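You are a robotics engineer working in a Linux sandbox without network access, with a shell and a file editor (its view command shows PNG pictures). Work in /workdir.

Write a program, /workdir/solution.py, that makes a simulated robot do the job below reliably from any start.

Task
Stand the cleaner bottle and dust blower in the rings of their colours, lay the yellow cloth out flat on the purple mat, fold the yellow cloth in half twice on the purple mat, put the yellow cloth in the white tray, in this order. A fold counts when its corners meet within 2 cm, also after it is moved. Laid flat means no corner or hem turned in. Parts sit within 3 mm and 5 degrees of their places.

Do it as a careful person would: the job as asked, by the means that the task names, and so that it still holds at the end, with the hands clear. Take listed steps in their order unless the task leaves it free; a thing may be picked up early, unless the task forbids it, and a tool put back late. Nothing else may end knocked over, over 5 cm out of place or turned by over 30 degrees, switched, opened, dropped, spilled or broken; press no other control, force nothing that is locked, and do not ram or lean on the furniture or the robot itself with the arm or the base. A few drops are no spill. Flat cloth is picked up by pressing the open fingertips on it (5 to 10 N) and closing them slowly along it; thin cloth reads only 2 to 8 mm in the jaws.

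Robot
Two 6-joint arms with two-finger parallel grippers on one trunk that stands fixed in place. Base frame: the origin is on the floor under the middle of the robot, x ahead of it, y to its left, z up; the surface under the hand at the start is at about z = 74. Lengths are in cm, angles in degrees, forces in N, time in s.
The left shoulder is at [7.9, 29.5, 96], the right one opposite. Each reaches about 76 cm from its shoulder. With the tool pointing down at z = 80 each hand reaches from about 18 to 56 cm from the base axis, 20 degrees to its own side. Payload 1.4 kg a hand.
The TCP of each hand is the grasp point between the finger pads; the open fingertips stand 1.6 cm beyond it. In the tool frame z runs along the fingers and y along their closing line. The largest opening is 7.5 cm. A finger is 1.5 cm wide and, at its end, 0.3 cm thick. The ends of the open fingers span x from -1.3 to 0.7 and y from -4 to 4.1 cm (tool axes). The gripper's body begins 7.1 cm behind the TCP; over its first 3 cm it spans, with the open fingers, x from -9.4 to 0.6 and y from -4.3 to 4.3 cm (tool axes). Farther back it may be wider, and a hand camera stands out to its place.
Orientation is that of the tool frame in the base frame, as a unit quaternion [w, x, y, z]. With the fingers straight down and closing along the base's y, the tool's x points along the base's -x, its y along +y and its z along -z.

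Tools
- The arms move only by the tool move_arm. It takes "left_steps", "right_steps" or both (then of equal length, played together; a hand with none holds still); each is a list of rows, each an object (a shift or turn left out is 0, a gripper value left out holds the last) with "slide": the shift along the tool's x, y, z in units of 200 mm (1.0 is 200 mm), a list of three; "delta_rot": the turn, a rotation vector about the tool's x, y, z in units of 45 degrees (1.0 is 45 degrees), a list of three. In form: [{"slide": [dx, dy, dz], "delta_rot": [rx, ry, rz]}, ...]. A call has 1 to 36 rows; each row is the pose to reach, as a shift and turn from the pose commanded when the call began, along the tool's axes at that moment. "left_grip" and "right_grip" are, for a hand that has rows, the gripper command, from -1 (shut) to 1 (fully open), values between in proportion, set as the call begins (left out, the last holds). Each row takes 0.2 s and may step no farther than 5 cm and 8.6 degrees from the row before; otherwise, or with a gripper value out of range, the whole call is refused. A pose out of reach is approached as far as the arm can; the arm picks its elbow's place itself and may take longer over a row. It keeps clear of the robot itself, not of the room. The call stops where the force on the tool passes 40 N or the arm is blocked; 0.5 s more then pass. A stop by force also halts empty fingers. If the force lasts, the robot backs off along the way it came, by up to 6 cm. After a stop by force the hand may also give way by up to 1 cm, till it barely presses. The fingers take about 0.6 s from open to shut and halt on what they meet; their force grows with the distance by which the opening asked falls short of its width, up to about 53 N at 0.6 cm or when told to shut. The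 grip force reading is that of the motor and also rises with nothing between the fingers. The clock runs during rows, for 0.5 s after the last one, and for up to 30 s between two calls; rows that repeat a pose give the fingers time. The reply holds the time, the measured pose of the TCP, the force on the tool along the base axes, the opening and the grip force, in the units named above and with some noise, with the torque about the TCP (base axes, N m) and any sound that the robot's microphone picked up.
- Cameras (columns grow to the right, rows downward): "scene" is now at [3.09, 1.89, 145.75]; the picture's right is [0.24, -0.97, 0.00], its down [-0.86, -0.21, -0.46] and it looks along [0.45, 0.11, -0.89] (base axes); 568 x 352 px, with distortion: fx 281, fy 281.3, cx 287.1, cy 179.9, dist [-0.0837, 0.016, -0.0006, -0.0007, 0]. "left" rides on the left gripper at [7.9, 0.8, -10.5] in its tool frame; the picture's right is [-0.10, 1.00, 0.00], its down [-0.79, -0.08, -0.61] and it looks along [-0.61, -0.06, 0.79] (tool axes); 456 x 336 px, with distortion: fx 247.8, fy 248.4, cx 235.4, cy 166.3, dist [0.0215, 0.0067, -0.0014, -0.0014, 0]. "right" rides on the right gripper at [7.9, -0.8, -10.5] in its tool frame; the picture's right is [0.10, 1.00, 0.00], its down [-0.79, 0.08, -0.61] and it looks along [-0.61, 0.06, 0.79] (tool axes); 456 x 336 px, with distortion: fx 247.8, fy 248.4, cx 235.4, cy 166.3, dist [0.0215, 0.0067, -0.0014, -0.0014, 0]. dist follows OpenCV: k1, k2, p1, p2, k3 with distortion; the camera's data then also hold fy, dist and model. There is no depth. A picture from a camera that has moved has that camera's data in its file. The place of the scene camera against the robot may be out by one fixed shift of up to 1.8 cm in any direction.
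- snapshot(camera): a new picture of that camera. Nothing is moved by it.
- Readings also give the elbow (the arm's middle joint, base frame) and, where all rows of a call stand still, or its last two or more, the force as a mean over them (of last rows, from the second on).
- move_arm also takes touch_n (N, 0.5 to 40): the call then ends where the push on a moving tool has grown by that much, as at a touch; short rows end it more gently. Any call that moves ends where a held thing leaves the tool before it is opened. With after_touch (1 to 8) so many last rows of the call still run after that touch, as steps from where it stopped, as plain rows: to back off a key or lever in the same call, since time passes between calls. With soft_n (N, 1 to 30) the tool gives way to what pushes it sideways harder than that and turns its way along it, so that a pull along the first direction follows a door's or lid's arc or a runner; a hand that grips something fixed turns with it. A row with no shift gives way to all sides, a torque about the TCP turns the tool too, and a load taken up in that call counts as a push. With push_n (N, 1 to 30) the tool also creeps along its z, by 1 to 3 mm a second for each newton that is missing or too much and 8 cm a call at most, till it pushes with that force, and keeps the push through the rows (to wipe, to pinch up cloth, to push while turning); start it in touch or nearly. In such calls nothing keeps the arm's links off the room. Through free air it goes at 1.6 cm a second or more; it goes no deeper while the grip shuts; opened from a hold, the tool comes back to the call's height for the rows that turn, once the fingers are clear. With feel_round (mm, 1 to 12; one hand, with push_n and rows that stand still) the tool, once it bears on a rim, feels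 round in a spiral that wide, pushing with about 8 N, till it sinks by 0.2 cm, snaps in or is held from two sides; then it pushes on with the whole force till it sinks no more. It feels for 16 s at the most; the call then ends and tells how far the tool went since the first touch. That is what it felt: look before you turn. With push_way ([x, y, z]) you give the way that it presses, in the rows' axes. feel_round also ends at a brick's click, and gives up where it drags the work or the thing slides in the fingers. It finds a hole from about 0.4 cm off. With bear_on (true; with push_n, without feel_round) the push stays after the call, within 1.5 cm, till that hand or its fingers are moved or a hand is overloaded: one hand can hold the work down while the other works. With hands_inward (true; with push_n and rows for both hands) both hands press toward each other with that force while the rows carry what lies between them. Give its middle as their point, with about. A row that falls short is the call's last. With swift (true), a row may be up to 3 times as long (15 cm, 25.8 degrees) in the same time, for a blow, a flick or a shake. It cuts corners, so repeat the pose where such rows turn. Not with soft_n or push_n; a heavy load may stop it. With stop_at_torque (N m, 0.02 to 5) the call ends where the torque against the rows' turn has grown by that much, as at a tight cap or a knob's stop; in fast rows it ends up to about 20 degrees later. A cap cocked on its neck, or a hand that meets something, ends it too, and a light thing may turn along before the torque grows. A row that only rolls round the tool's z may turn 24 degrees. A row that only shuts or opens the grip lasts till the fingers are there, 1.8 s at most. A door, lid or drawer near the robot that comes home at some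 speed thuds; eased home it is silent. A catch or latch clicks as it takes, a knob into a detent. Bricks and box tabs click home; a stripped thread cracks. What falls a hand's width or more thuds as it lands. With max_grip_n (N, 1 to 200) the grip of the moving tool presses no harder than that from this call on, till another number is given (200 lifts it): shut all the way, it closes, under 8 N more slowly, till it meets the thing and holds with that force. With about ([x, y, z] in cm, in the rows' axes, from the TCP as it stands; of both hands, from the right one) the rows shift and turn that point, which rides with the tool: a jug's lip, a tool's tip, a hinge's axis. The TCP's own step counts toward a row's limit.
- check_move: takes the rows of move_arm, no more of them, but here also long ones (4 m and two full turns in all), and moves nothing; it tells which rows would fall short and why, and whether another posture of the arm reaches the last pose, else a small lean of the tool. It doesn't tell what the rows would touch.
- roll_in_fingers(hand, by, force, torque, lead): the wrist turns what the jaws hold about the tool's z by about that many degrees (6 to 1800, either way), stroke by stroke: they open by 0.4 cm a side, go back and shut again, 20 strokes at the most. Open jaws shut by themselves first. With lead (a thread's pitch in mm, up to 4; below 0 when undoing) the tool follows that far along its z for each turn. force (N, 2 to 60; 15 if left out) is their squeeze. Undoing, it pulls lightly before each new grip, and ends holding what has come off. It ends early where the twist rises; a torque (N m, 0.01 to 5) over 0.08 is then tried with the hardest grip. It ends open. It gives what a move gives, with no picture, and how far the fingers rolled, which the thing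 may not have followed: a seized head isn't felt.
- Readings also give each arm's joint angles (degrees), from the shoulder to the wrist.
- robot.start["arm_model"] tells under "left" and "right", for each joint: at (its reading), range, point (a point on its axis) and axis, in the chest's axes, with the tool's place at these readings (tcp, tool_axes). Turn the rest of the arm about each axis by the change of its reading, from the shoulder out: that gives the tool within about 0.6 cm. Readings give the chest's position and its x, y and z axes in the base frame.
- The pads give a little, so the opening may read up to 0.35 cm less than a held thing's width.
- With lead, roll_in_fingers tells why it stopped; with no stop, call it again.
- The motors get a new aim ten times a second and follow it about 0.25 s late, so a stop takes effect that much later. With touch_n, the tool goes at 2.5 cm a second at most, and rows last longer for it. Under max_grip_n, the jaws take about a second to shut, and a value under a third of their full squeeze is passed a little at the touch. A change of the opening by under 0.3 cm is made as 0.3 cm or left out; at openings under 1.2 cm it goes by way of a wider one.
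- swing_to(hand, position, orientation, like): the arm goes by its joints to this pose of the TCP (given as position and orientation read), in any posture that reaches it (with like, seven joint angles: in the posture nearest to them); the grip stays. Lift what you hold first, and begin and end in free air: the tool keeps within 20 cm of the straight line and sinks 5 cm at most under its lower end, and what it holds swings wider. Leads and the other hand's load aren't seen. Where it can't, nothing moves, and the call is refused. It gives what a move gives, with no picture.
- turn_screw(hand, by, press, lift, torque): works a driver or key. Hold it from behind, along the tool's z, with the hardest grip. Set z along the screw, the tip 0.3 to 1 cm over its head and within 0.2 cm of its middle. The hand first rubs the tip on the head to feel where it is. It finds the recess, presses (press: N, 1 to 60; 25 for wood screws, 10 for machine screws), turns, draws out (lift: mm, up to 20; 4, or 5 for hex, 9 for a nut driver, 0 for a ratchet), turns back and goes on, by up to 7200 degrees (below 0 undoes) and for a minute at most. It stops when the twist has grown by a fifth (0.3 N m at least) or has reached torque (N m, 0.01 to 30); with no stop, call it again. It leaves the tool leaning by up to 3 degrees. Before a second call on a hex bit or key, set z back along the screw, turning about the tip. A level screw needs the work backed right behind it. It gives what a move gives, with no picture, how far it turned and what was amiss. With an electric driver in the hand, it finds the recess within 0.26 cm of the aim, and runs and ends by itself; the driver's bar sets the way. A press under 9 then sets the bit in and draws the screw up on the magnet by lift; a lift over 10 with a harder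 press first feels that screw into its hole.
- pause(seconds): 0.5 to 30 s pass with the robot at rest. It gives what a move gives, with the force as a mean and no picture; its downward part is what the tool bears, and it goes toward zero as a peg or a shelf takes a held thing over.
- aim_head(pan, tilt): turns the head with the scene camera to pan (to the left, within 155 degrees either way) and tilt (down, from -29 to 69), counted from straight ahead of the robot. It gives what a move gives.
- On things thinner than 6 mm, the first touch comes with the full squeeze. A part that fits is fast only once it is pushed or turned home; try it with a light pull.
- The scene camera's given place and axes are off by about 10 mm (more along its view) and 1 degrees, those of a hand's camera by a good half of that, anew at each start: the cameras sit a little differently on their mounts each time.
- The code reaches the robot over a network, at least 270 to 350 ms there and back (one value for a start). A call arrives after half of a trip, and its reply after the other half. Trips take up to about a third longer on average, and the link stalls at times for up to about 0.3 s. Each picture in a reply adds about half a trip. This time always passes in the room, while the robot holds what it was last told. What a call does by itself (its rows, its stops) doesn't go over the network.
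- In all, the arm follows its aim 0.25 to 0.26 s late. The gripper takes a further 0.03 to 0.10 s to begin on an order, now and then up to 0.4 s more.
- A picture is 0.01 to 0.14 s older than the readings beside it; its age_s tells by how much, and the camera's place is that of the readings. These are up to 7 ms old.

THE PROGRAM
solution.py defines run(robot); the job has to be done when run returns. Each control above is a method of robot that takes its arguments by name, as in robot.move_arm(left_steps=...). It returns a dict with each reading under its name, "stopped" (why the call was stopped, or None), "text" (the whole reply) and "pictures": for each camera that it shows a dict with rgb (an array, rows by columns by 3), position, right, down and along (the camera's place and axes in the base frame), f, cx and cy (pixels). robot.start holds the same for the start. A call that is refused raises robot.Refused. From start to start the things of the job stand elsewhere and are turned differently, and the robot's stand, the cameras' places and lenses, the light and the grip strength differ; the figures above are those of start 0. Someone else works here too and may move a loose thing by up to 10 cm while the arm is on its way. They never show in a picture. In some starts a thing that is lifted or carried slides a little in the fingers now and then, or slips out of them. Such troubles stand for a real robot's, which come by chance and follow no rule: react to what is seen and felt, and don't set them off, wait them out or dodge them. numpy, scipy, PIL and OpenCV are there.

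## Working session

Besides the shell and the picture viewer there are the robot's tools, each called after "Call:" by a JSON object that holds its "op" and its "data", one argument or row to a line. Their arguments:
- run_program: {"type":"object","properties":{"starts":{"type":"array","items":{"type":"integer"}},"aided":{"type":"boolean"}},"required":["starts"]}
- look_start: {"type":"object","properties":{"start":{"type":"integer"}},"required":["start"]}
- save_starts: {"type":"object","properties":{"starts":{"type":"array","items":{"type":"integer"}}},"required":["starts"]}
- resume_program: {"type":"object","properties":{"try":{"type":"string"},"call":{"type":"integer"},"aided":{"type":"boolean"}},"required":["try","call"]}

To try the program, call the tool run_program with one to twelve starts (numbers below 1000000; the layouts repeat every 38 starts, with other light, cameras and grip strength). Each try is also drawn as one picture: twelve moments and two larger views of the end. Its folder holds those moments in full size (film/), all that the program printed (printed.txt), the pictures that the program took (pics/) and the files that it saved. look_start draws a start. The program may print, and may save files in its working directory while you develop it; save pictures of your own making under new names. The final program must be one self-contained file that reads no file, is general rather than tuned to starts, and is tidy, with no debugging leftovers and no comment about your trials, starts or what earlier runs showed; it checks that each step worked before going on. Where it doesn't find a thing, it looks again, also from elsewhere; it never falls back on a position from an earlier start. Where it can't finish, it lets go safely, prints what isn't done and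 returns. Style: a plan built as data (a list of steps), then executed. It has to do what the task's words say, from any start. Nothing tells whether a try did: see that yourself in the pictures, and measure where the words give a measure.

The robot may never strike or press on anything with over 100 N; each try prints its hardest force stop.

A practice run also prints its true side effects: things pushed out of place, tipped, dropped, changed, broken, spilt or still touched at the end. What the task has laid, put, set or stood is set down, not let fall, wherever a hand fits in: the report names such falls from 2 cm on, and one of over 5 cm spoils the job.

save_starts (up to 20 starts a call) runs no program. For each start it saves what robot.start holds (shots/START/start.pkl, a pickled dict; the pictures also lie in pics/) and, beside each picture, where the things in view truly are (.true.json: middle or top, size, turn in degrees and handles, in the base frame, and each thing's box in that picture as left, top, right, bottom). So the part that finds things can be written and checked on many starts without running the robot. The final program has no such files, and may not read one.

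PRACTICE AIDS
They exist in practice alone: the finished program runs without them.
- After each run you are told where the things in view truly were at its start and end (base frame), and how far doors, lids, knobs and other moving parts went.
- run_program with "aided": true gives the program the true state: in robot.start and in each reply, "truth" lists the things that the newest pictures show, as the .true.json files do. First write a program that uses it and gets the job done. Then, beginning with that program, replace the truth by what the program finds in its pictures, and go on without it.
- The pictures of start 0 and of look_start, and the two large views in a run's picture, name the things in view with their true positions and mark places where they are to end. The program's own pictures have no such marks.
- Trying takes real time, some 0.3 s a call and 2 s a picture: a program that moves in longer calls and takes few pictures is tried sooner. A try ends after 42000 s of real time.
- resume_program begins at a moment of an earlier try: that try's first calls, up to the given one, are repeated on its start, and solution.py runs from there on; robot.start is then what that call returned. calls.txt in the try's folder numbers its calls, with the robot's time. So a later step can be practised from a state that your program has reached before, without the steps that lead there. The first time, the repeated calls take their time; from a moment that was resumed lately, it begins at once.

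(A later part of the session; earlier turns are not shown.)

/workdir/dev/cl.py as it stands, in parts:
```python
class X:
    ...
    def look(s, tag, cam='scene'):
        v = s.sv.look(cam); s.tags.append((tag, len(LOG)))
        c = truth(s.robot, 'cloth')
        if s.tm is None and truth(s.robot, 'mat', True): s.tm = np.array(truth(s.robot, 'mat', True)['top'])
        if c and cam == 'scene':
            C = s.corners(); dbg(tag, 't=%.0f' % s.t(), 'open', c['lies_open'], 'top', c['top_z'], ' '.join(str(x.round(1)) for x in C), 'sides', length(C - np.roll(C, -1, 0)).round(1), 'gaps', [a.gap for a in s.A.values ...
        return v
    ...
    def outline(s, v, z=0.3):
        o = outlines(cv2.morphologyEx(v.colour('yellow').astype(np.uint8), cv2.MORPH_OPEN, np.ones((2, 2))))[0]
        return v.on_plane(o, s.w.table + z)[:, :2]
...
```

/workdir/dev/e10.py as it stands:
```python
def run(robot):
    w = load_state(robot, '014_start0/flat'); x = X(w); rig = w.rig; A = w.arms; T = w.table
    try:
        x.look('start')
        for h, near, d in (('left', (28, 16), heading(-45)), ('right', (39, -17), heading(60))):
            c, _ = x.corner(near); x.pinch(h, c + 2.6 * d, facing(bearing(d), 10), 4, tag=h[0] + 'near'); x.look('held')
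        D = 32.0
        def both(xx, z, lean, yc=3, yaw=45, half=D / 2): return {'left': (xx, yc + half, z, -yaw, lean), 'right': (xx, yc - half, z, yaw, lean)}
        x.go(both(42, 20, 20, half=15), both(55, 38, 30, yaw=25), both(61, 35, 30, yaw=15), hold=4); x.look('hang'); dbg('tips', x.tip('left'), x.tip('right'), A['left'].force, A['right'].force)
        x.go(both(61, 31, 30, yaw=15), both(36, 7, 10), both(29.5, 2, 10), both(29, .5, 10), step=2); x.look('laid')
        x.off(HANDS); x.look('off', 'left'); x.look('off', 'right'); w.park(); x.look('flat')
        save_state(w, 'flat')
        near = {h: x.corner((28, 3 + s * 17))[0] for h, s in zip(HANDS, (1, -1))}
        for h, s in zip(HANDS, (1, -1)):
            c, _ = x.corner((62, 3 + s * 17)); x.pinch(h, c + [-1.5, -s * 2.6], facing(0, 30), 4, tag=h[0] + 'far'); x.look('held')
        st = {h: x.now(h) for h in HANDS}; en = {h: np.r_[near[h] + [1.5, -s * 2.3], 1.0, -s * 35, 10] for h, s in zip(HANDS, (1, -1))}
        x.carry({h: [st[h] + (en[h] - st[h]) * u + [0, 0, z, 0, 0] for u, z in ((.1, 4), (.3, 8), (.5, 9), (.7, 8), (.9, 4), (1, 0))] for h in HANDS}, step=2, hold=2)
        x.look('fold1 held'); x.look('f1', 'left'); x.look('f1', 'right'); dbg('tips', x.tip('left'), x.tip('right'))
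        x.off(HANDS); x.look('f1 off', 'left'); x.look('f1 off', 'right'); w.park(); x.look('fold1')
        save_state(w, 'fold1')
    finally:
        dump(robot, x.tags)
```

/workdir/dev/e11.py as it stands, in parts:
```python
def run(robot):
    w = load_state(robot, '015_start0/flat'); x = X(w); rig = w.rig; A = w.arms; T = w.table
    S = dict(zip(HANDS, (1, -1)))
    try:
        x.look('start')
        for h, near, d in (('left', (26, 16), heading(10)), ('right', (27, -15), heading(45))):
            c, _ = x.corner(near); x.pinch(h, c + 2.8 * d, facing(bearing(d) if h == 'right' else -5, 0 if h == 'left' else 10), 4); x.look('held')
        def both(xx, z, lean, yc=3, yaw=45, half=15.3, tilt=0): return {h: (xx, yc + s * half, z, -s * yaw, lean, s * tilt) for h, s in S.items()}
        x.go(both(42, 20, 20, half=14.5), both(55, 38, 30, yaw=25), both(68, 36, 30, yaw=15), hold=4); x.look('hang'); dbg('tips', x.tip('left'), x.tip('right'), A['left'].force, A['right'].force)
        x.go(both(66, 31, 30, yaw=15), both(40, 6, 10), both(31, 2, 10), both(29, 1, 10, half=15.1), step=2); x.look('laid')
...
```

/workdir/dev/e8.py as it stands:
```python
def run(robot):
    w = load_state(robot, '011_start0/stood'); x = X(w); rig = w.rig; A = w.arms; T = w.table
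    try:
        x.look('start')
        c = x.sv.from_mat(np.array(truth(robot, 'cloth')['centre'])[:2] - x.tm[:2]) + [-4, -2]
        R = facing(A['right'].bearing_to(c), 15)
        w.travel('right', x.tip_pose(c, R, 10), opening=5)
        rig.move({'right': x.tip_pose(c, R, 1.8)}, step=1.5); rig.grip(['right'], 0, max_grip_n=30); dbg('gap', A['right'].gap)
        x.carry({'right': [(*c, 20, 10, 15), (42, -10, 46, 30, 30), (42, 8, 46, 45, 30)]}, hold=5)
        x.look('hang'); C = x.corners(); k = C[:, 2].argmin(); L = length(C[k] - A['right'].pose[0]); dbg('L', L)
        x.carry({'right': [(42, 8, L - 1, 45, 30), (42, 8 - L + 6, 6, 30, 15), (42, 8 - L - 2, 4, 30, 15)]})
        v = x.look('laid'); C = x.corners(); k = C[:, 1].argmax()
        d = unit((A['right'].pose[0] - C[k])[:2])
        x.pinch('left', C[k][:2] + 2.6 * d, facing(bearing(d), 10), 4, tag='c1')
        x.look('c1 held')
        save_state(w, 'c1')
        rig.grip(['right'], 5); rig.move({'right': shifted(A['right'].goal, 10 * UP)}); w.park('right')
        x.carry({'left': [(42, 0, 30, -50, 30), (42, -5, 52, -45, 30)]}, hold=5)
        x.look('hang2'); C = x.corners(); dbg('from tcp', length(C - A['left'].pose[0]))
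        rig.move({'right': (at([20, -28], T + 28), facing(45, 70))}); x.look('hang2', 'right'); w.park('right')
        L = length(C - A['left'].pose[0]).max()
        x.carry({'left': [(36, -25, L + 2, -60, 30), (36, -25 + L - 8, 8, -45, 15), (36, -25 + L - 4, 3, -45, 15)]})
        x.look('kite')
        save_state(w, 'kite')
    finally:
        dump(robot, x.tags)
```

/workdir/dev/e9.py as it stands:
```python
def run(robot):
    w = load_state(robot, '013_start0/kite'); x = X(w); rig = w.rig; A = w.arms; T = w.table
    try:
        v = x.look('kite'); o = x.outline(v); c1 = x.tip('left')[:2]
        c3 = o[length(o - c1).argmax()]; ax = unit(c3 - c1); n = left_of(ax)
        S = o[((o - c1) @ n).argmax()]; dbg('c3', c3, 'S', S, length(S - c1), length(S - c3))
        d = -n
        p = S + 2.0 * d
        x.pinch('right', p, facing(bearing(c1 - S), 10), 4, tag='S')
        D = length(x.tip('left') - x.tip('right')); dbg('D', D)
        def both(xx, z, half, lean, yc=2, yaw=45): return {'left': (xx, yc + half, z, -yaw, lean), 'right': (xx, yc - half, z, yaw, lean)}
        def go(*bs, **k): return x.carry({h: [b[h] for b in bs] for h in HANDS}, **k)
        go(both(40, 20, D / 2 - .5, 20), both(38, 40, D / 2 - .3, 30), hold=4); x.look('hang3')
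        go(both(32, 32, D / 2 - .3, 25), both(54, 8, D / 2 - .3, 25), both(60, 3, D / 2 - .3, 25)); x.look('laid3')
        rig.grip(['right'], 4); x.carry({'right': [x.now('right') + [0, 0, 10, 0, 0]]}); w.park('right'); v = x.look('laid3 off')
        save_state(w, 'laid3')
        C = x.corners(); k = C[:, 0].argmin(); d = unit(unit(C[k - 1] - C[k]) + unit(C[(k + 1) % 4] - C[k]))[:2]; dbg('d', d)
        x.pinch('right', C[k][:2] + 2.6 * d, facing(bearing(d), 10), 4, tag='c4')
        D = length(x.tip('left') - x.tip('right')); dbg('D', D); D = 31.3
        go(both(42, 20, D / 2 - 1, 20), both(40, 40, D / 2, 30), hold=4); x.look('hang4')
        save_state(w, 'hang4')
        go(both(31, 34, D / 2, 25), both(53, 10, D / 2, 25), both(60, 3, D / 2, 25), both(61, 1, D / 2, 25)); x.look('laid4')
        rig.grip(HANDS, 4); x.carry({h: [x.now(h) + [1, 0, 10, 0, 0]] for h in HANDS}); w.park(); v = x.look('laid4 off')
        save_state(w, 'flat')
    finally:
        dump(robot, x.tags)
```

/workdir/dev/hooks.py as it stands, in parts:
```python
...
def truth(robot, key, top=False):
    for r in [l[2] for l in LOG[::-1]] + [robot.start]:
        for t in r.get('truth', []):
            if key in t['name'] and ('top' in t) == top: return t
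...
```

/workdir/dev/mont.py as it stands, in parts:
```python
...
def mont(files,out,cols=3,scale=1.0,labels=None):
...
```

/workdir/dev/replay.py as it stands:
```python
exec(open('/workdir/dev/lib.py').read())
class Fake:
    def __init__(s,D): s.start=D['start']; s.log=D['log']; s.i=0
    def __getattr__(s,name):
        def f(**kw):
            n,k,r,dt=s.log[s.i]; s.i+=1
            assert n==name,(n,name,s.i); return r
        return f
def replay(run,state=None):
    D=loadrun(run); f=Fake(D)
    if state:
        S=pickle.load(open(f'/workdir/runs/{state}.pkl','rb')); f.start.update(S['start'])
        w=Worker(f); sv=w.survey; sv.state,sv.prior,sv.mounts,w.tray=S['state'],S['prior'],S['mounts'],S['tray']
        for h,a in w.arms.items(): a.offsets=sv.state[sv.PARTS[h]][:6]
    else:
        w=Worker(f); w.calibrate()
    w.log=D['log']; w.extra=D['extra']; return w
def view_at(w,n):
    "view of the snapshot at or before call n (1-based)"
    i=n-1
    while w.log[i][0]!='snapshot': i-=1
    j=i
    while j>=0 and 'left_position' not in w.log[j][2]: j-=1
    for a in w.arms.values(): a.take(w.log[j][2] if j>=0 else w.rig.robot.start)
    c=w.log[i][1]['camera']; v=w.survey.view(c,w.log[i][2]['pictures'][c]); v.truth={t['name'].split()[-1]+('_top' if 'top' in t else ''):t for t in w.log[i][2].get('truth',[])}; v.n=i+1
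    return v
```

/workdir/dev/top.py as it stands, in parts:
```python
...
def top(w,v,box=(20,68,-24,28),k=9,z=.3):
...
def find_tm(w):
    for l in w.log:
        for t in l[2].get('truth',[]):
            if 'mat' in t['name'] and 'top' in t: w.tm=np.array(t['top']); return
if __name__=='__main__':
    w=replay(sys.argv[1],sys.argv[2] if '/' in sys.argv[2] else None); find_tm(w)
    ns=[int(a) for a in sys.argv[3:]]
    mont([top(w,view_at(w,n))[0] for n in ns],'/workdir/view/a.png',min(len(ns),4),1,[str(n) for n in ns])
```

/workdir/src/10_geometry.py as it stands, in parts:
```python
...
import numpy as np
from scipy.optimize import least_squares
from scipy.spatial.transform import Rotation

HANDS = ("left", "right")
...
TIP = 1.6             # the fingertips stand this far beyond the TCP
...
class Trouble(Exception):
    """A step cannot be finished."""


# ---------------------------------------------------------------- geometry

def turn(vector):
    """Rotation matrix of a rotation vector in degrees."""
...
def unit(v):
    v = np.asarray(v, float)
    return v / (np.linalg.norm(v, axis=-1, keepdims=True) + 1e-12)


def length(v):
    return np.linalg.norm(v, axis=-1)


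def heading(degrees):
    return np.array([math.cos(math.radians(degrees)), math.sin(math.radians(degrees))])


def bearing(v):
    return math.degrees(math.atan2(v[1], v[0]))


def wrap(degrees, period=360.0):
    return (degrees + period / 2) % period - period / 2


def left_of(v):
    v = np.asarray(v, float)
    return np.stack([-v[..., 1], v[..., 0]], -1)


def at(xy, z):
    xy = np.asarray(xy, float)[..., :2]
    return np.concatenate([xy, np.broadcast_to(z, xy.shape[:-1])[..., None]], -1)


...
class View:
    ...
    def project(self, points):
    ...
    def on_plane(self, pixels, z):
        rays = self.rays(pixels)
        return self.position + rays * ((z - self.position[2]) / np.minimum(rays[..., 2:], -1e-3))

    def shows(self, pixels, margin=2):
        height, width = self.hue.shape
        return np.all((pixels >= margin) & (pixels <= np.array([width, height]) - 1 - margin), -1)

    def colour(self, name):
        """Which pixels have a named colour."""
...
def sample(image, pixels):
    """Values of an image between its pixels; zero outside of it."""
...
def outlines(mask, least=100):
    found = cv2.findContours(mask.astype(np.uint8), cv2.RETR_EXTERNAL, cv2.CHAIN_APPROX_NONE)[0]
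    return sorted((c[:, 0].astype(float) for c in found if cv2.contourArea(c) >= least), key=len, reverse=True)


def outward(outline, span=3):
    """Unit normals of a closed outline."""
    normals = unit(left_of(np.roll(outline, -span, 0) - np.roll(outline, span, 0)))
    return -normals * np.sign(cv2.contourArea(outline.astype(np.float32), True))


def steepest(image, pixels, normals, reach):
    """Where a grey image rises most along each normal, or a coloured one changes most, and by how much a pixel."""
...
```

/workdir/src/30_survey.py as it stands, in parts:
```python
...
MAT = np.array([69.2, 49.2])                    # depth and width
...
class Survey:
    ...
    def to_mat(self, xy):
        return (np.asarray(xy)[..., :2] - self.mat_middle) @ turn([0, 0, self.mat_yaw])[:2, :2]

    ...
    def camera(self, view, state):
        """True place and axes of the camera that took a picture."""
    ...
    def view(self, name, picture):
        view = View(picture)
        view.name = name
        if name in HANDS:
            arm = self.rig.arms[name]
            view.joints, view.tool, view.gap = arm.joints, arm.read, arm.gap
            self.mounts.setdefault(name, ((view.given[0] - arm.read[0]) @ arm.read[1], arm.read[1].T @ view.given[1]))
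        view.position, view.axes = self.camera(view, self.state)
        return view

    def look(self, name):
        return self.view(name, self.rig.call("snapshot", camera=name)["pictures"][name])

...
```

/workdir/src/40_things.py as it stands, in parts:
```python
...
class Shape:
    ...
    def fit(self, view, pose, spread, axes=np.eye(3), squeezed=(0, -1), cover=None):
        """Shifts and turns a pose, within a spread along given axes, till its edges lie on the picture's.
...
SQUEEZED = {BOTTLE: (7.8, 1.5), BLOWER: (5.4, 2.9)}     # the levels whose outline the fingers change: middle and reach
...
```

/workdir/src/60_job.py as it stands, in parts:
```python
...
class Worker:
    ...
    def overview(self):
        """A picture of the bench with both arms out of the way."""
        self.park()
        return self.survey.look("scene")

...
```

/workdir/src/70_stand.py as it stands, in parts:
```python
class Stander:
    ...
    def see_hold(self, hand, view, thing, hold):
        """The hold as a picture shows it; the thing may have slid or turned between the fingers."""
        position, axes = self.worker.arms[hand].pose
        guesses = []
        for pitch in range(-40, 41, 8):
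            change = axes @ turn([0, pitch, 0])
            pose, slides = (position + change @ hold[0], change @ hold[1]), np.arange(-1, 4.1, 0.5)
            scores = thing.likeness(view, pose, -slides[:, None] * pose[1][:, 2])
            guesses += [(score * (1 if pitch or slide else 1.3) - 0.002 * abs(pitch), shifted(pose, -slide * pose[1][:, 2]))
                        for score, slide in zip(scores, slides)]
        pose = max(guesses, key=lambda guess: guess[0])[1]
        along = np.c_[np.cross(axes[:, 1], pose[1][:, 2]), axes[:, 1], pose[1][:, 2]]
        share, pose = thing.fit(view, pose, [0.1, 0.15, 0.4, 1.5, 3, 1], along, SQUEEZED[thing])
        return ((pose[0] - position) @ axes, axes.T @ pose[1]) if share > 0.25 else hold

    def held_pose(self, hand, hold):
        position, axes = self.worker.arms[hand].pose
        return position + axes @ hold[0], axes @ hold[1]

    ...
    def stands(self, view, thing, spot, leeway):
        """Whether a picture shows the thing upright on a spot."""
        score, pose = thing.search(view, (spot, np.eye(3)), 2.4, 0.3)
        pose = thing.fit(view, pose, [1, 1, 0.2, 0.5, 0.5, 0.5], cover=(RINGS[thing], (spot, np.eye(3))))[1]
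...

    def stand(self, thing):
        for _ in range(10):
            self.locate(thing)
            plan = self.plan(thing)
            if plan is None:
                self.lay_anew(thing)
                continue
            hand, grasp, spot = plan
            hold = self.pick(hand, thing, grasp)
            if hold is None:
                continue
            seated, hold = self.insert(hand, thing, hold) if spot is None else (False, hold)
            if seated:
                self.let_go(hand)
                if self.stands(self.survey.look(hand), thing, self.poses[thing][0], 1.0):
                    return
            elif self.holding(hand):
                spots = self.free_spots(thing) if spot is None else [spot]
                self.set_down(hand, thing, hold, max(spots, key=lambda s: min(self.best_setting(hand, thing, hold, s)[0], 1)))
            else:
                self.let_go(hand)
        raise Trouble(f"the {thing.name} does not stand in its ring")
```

```bash
cd /workdir; python - <<'E'
s=open('src/70_stand.py').read()
old=s[s.index("        pose = max(guesses, key=lambda guess: guess[0])[1]\n        along"):s.index("    def held_pose")]
new='''        fits = []
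        for favour, pose in ((0.1, self.held_pose(hand, hold)), (0, max(guesses, key=lambda guess: guess[0])[1])):
            along = np.c_[np.cross(axes[:, 1], pose[1][:, 2]), axes[:, 1], pose[1][:, 2]]
            share, pose = thing.fit(view, pose, [0.1, 0.15, 0.4, 1.5, 3, 1], along, SQUEEZED[thing])
            fits.append((share + favour, share, pose))
        _, share, pose = max(fits, key=lambda fit: fit[0])
        return ((pose[0] - position) @ axes, axes.T @ pose[1]) if share > 0.25 else hold

'''
s=s.replace(old,new)
s=s.replace('''                if self.stands(self.survey.look(hand), thing, self.poses[thing][0], 1.0):
                    return
''','''                spot = self.poses[thing][0]
                if self.stands(self.survey.look(hand), thing, spot, 1.0) or self.stands(self.worker.overview(), thing, spot, 1.0):
                    return
''')
open('src/70_stand.py','w').write(s)
s=open('src/10_geometry.py').read()
s=s.replace("from scipy.optimize import least_squares\n","")
s=s.replace('''    """A step cannot be finished."""
''','''    """A step cannot be finished."""


class Setback(Exception):
    """One attempt at a step has failed."""
''')
open('src/10_geometry.py','w').write(s)
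E
grep -n least_squares src/*.py
cat > src/50_sheet.py <<'E'


# ---------------------------------------------------------------- the cloth in a picture

SIDE = 35.4
DIAGONAL = SIDE * math.sqrt(2)


def own_fingers(view):
    """Mask of what a hand's own fingers and body hide from its camera."""
    mask = np.zeros(view.hue.shape, np.uint8)
    if view.name in HANDS:
        finger = np.array([(x, view.gap / 2 + y, z) for z, xs, ys in ((TIP, (-0.8, 0.7), (0, 0.4)), (-7, (-9.4, 0.7), (0, 2.4)))
                           for x in xs for y in ys])
        body = np.array([(x, y, z) for x in (-9.4, 0.7) for y in (-6.2, 6.2) for z in (-6.8, -9)])
        for part in (finger, finger * [1, -1, 1], body):
            pixels = view.project(view.hand_pose[0] + part @ view.hand_pose[1].T)
            cv2.fillConvexPoly(mask, cv2.convexHull(np.clip(pixels, -2000, 2000).astype(np.int32)), 1)
    return cv2.dilate(mask, np.ones((13, 13)))


class Sheet:
    """The outline of the cloth on the table, anticlockwise, as one picture shows it."""

    SPACING = 0.25

    def __init__(self, view, survey, height=0.2):
        mask = cv2.morphologyEx(view.colour("yellow").astype(np.uint8), cv2.MORPH_OPEN, np.ones((2, 2)), anchor=(0, 0))
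        patches = [outline for outline in outlines(mask, 150)
                   if np.all(np.abs(survey.to_mat(view.on_plane(outline.mean(0), survey.table))) < [MAT[0] / 2 + 2, 52])]
        if not patches:
            raise Setback("the yellow cloth is not in sight")
        pixels = max(patches, key=lambda outline: cv2.contourArea(outline.astype(np.float32)))
        pixels = steepest(view.smooth @ np.float32([0.5, 0.5, -1]), pixels, -outward(pixels, 2), 2)[0]
        sure = view.shows(pixels, 4) & (sample(own_fingers(view), pixels) == 0)
        rows = np.c_[view.on_plane(pixels, survey.table + height)[:, :2].clip(-150, 150), sure]
        if cv2.contourArea(rows[:, :2].astype(np.float32), True) < 0:
            rows = rows[::-1]
        along = np.cumsum(length(rows[:, :2] - np.roll(rows[:, :2], 1, 0)))
        rows = np.array([np.interp(np.arange(0, along[-1], self.SPACING), along, column, period=along[-1]) for column in rows.T]).T
        self.points, self.sure = rows[:, :2], rows[:, 2] > 0.99
        self.share = cv2.contourArea(self.points.astype(np.float32)) / SIDE ** 2

    def extreme(self, way, near=None, within=5.0):
        """Index of the point that lies farthest along a way, of all or of those near a place."""
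        reach = self.points @ way
        if near is None:
            return reach.argmax()
        close = (length(self.points - near) < within) & self.sure
        index = np.where(close, reach, -np.inf).argmax()
        if not close[np.arange(index - 2, index + 3) % len(close)].all():
            raise Setback("the yellow cloth is not where it was seen")
        return index

    def hems(self, index, span=4.0):
        """The directions in which the outline leaves one or more of its points."""
        steps = round(span / self.SPACING)
        return [unit(self.points[(index + way * steps) % len(self.points)] - self.points[index]) for way in (1, -1)]

    def corner(self, index):
        """A point of the outline, the way into the cloth from it and its inner angle."""
        ahead, back = self.hems(index)
        angle = (bearing(back) - bearing(ahead)) % 360
        return self.points[index], heading(bearing(ahead) + angle / 2), angle

    def tips(self):
        """Indices of the points that stand out, the sharpest first."""
        found = {self.extreme(heading(way)) for way in range(0, 360, 15)}
        return sorted(found, key=lambda index: abs(self.corner(index)[2] - 80))

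    def four(self, yaw):
        """Indices of the four corners, anticlockwise from the near right one as seen along a yaw."""
        box = cv2.boxPoints(cv2.minAreaRect(self.points.astype(np.float32)))
        yaw += wrap(bearing(box[1] - box[0]) - yaw, 90)
        return [self.extreme(heading(yaw + way)) for way in (-135, -45, 45, 135)]

    def side(self, first, last):
        """The outline from one point on to another, and how far inside of their chord it runs."""
        points = self.points[np.arange(first, first + (last - first) % len(self.points) + 1) % len(self.points)]
        return points, (points - points[0]) @ left_of(unit(points[-1] - points[0]))
E
python - <<'E'
s=open('/workdir/src/30_survey.py').read()
s=s.replace("view.joints, view.tool, view.gap = arm.joints, arm.read, arm.gap","view.joints, view.tool, view.hand_pose, view.gap = arm.joints, arm.read, arm.pose, arm.gap")
open('/workdir/src/30_survey.py','w').write(s)
E
cat > dev/t.py <<'E'
exec(open('/workdir/dev/top.py').read().split("if __name__")[0])
ims=[]
for run,state,ns in (('015_start0','014_start0/flat',(1,4,31,29,61)),('017_start0','014_start0/flat',(26,23)),('013_start0','011_start0/stood',(1,))):
    w=replay(run,state); find_tm(w)
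    for n in ns:
        v=view_at(w,n); s=Sheet(v,w.survey); im=v.rgb.copy()
        im[own_fingers(v)>0]=im[own_fingers(v)>0]//2+60
        px=v.project(at(s.points,w.table+.2))
        for p,k in zip(px,s.sure): cv2.circle(im,(int(round(p[0])),int(round(p[1]))),0,(0,255,0) if k else (255,0,0))
        ims.append(np.ascontiguousarray(im[:336,56:512] if v.name=='scene' else im[::-1,::-1]))
        if v.name=='scene':
            f=s.four(0); print(run,n,'share %.3f'%s.share,v.truth['cloth']['lies_open'],[(s.points[i].round(1),round(s.corner(i)[2])) for i in f],[ (round(s.side(a,b)[1].min(),1),round(s.side(a,b)[1].max(),1)) for a,b in zip(f,f[1:]+f[:1])])
mont(ims,'/workdir/view/a.png',4,.85,['']*len(ims))
E
python dev/t.py | sed 's/np.float64//g; s/array//g'
```

```text
015_start0 1 share 0.820 0.8 [(([ 39.6, -16.4]), 105), (([ 63.8, -13.1]), 108), (([64. , 18.8]), 85), (([28.4, 15.9]), 91)] [((-1.3), (0.9)), ((-0.1), (2.1)), ((-1.3), (0.0)), ((-2.6), (0.0))]
015_start0 31 share 0.946 0.94 [(([ 28.1, -14.1]), 105), (([62.3, -9.7]), 115), (([59.6, 23.6]), 87), (([26.9, 18.1]), 60)] [((-1.6), (0.0)), ((-0.7), (0.3)), ((-2.0), (0.0)), ((-0.8), (2.6))]
015_start0 61 share 0.400 0.4 [(([ 28.4, -15.5]), 97), (([ 42.4, -12.5]), 93), (([38.8, 20.7]), 93), (([25.6, 19.1]), 124)] [((-0.3), (0.2)), ((-0.2), (1.2)), ((-0.7), (0.0)), ((-1.6), (0.0))]
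017_start0 26 share 0.865 0.86 [(([ 27.8, -13.6]), 108), (([ 61.4, -13. ]), 98), (([58.5, 21.1]), 94), (([27.5, 19.3]), 23)] [((-0.6), (0.0)), ((-1.7), (0.0)), ((-0.3), (2.9)), ((-0.8), (2.3))]
013_start0 1 share 0.244 0.25 [(([ 32.8, -28.5]), 110), (([ 53.8, -31.9]), 140), (([ 55. , -20.7]), 138), (([ 33.2, -17.8]), 80)] [((-2.7), (0.2)), ((-2.0), (0.0)), ((-3.5), (0.1)), ((-0.4), (1.1))]
```

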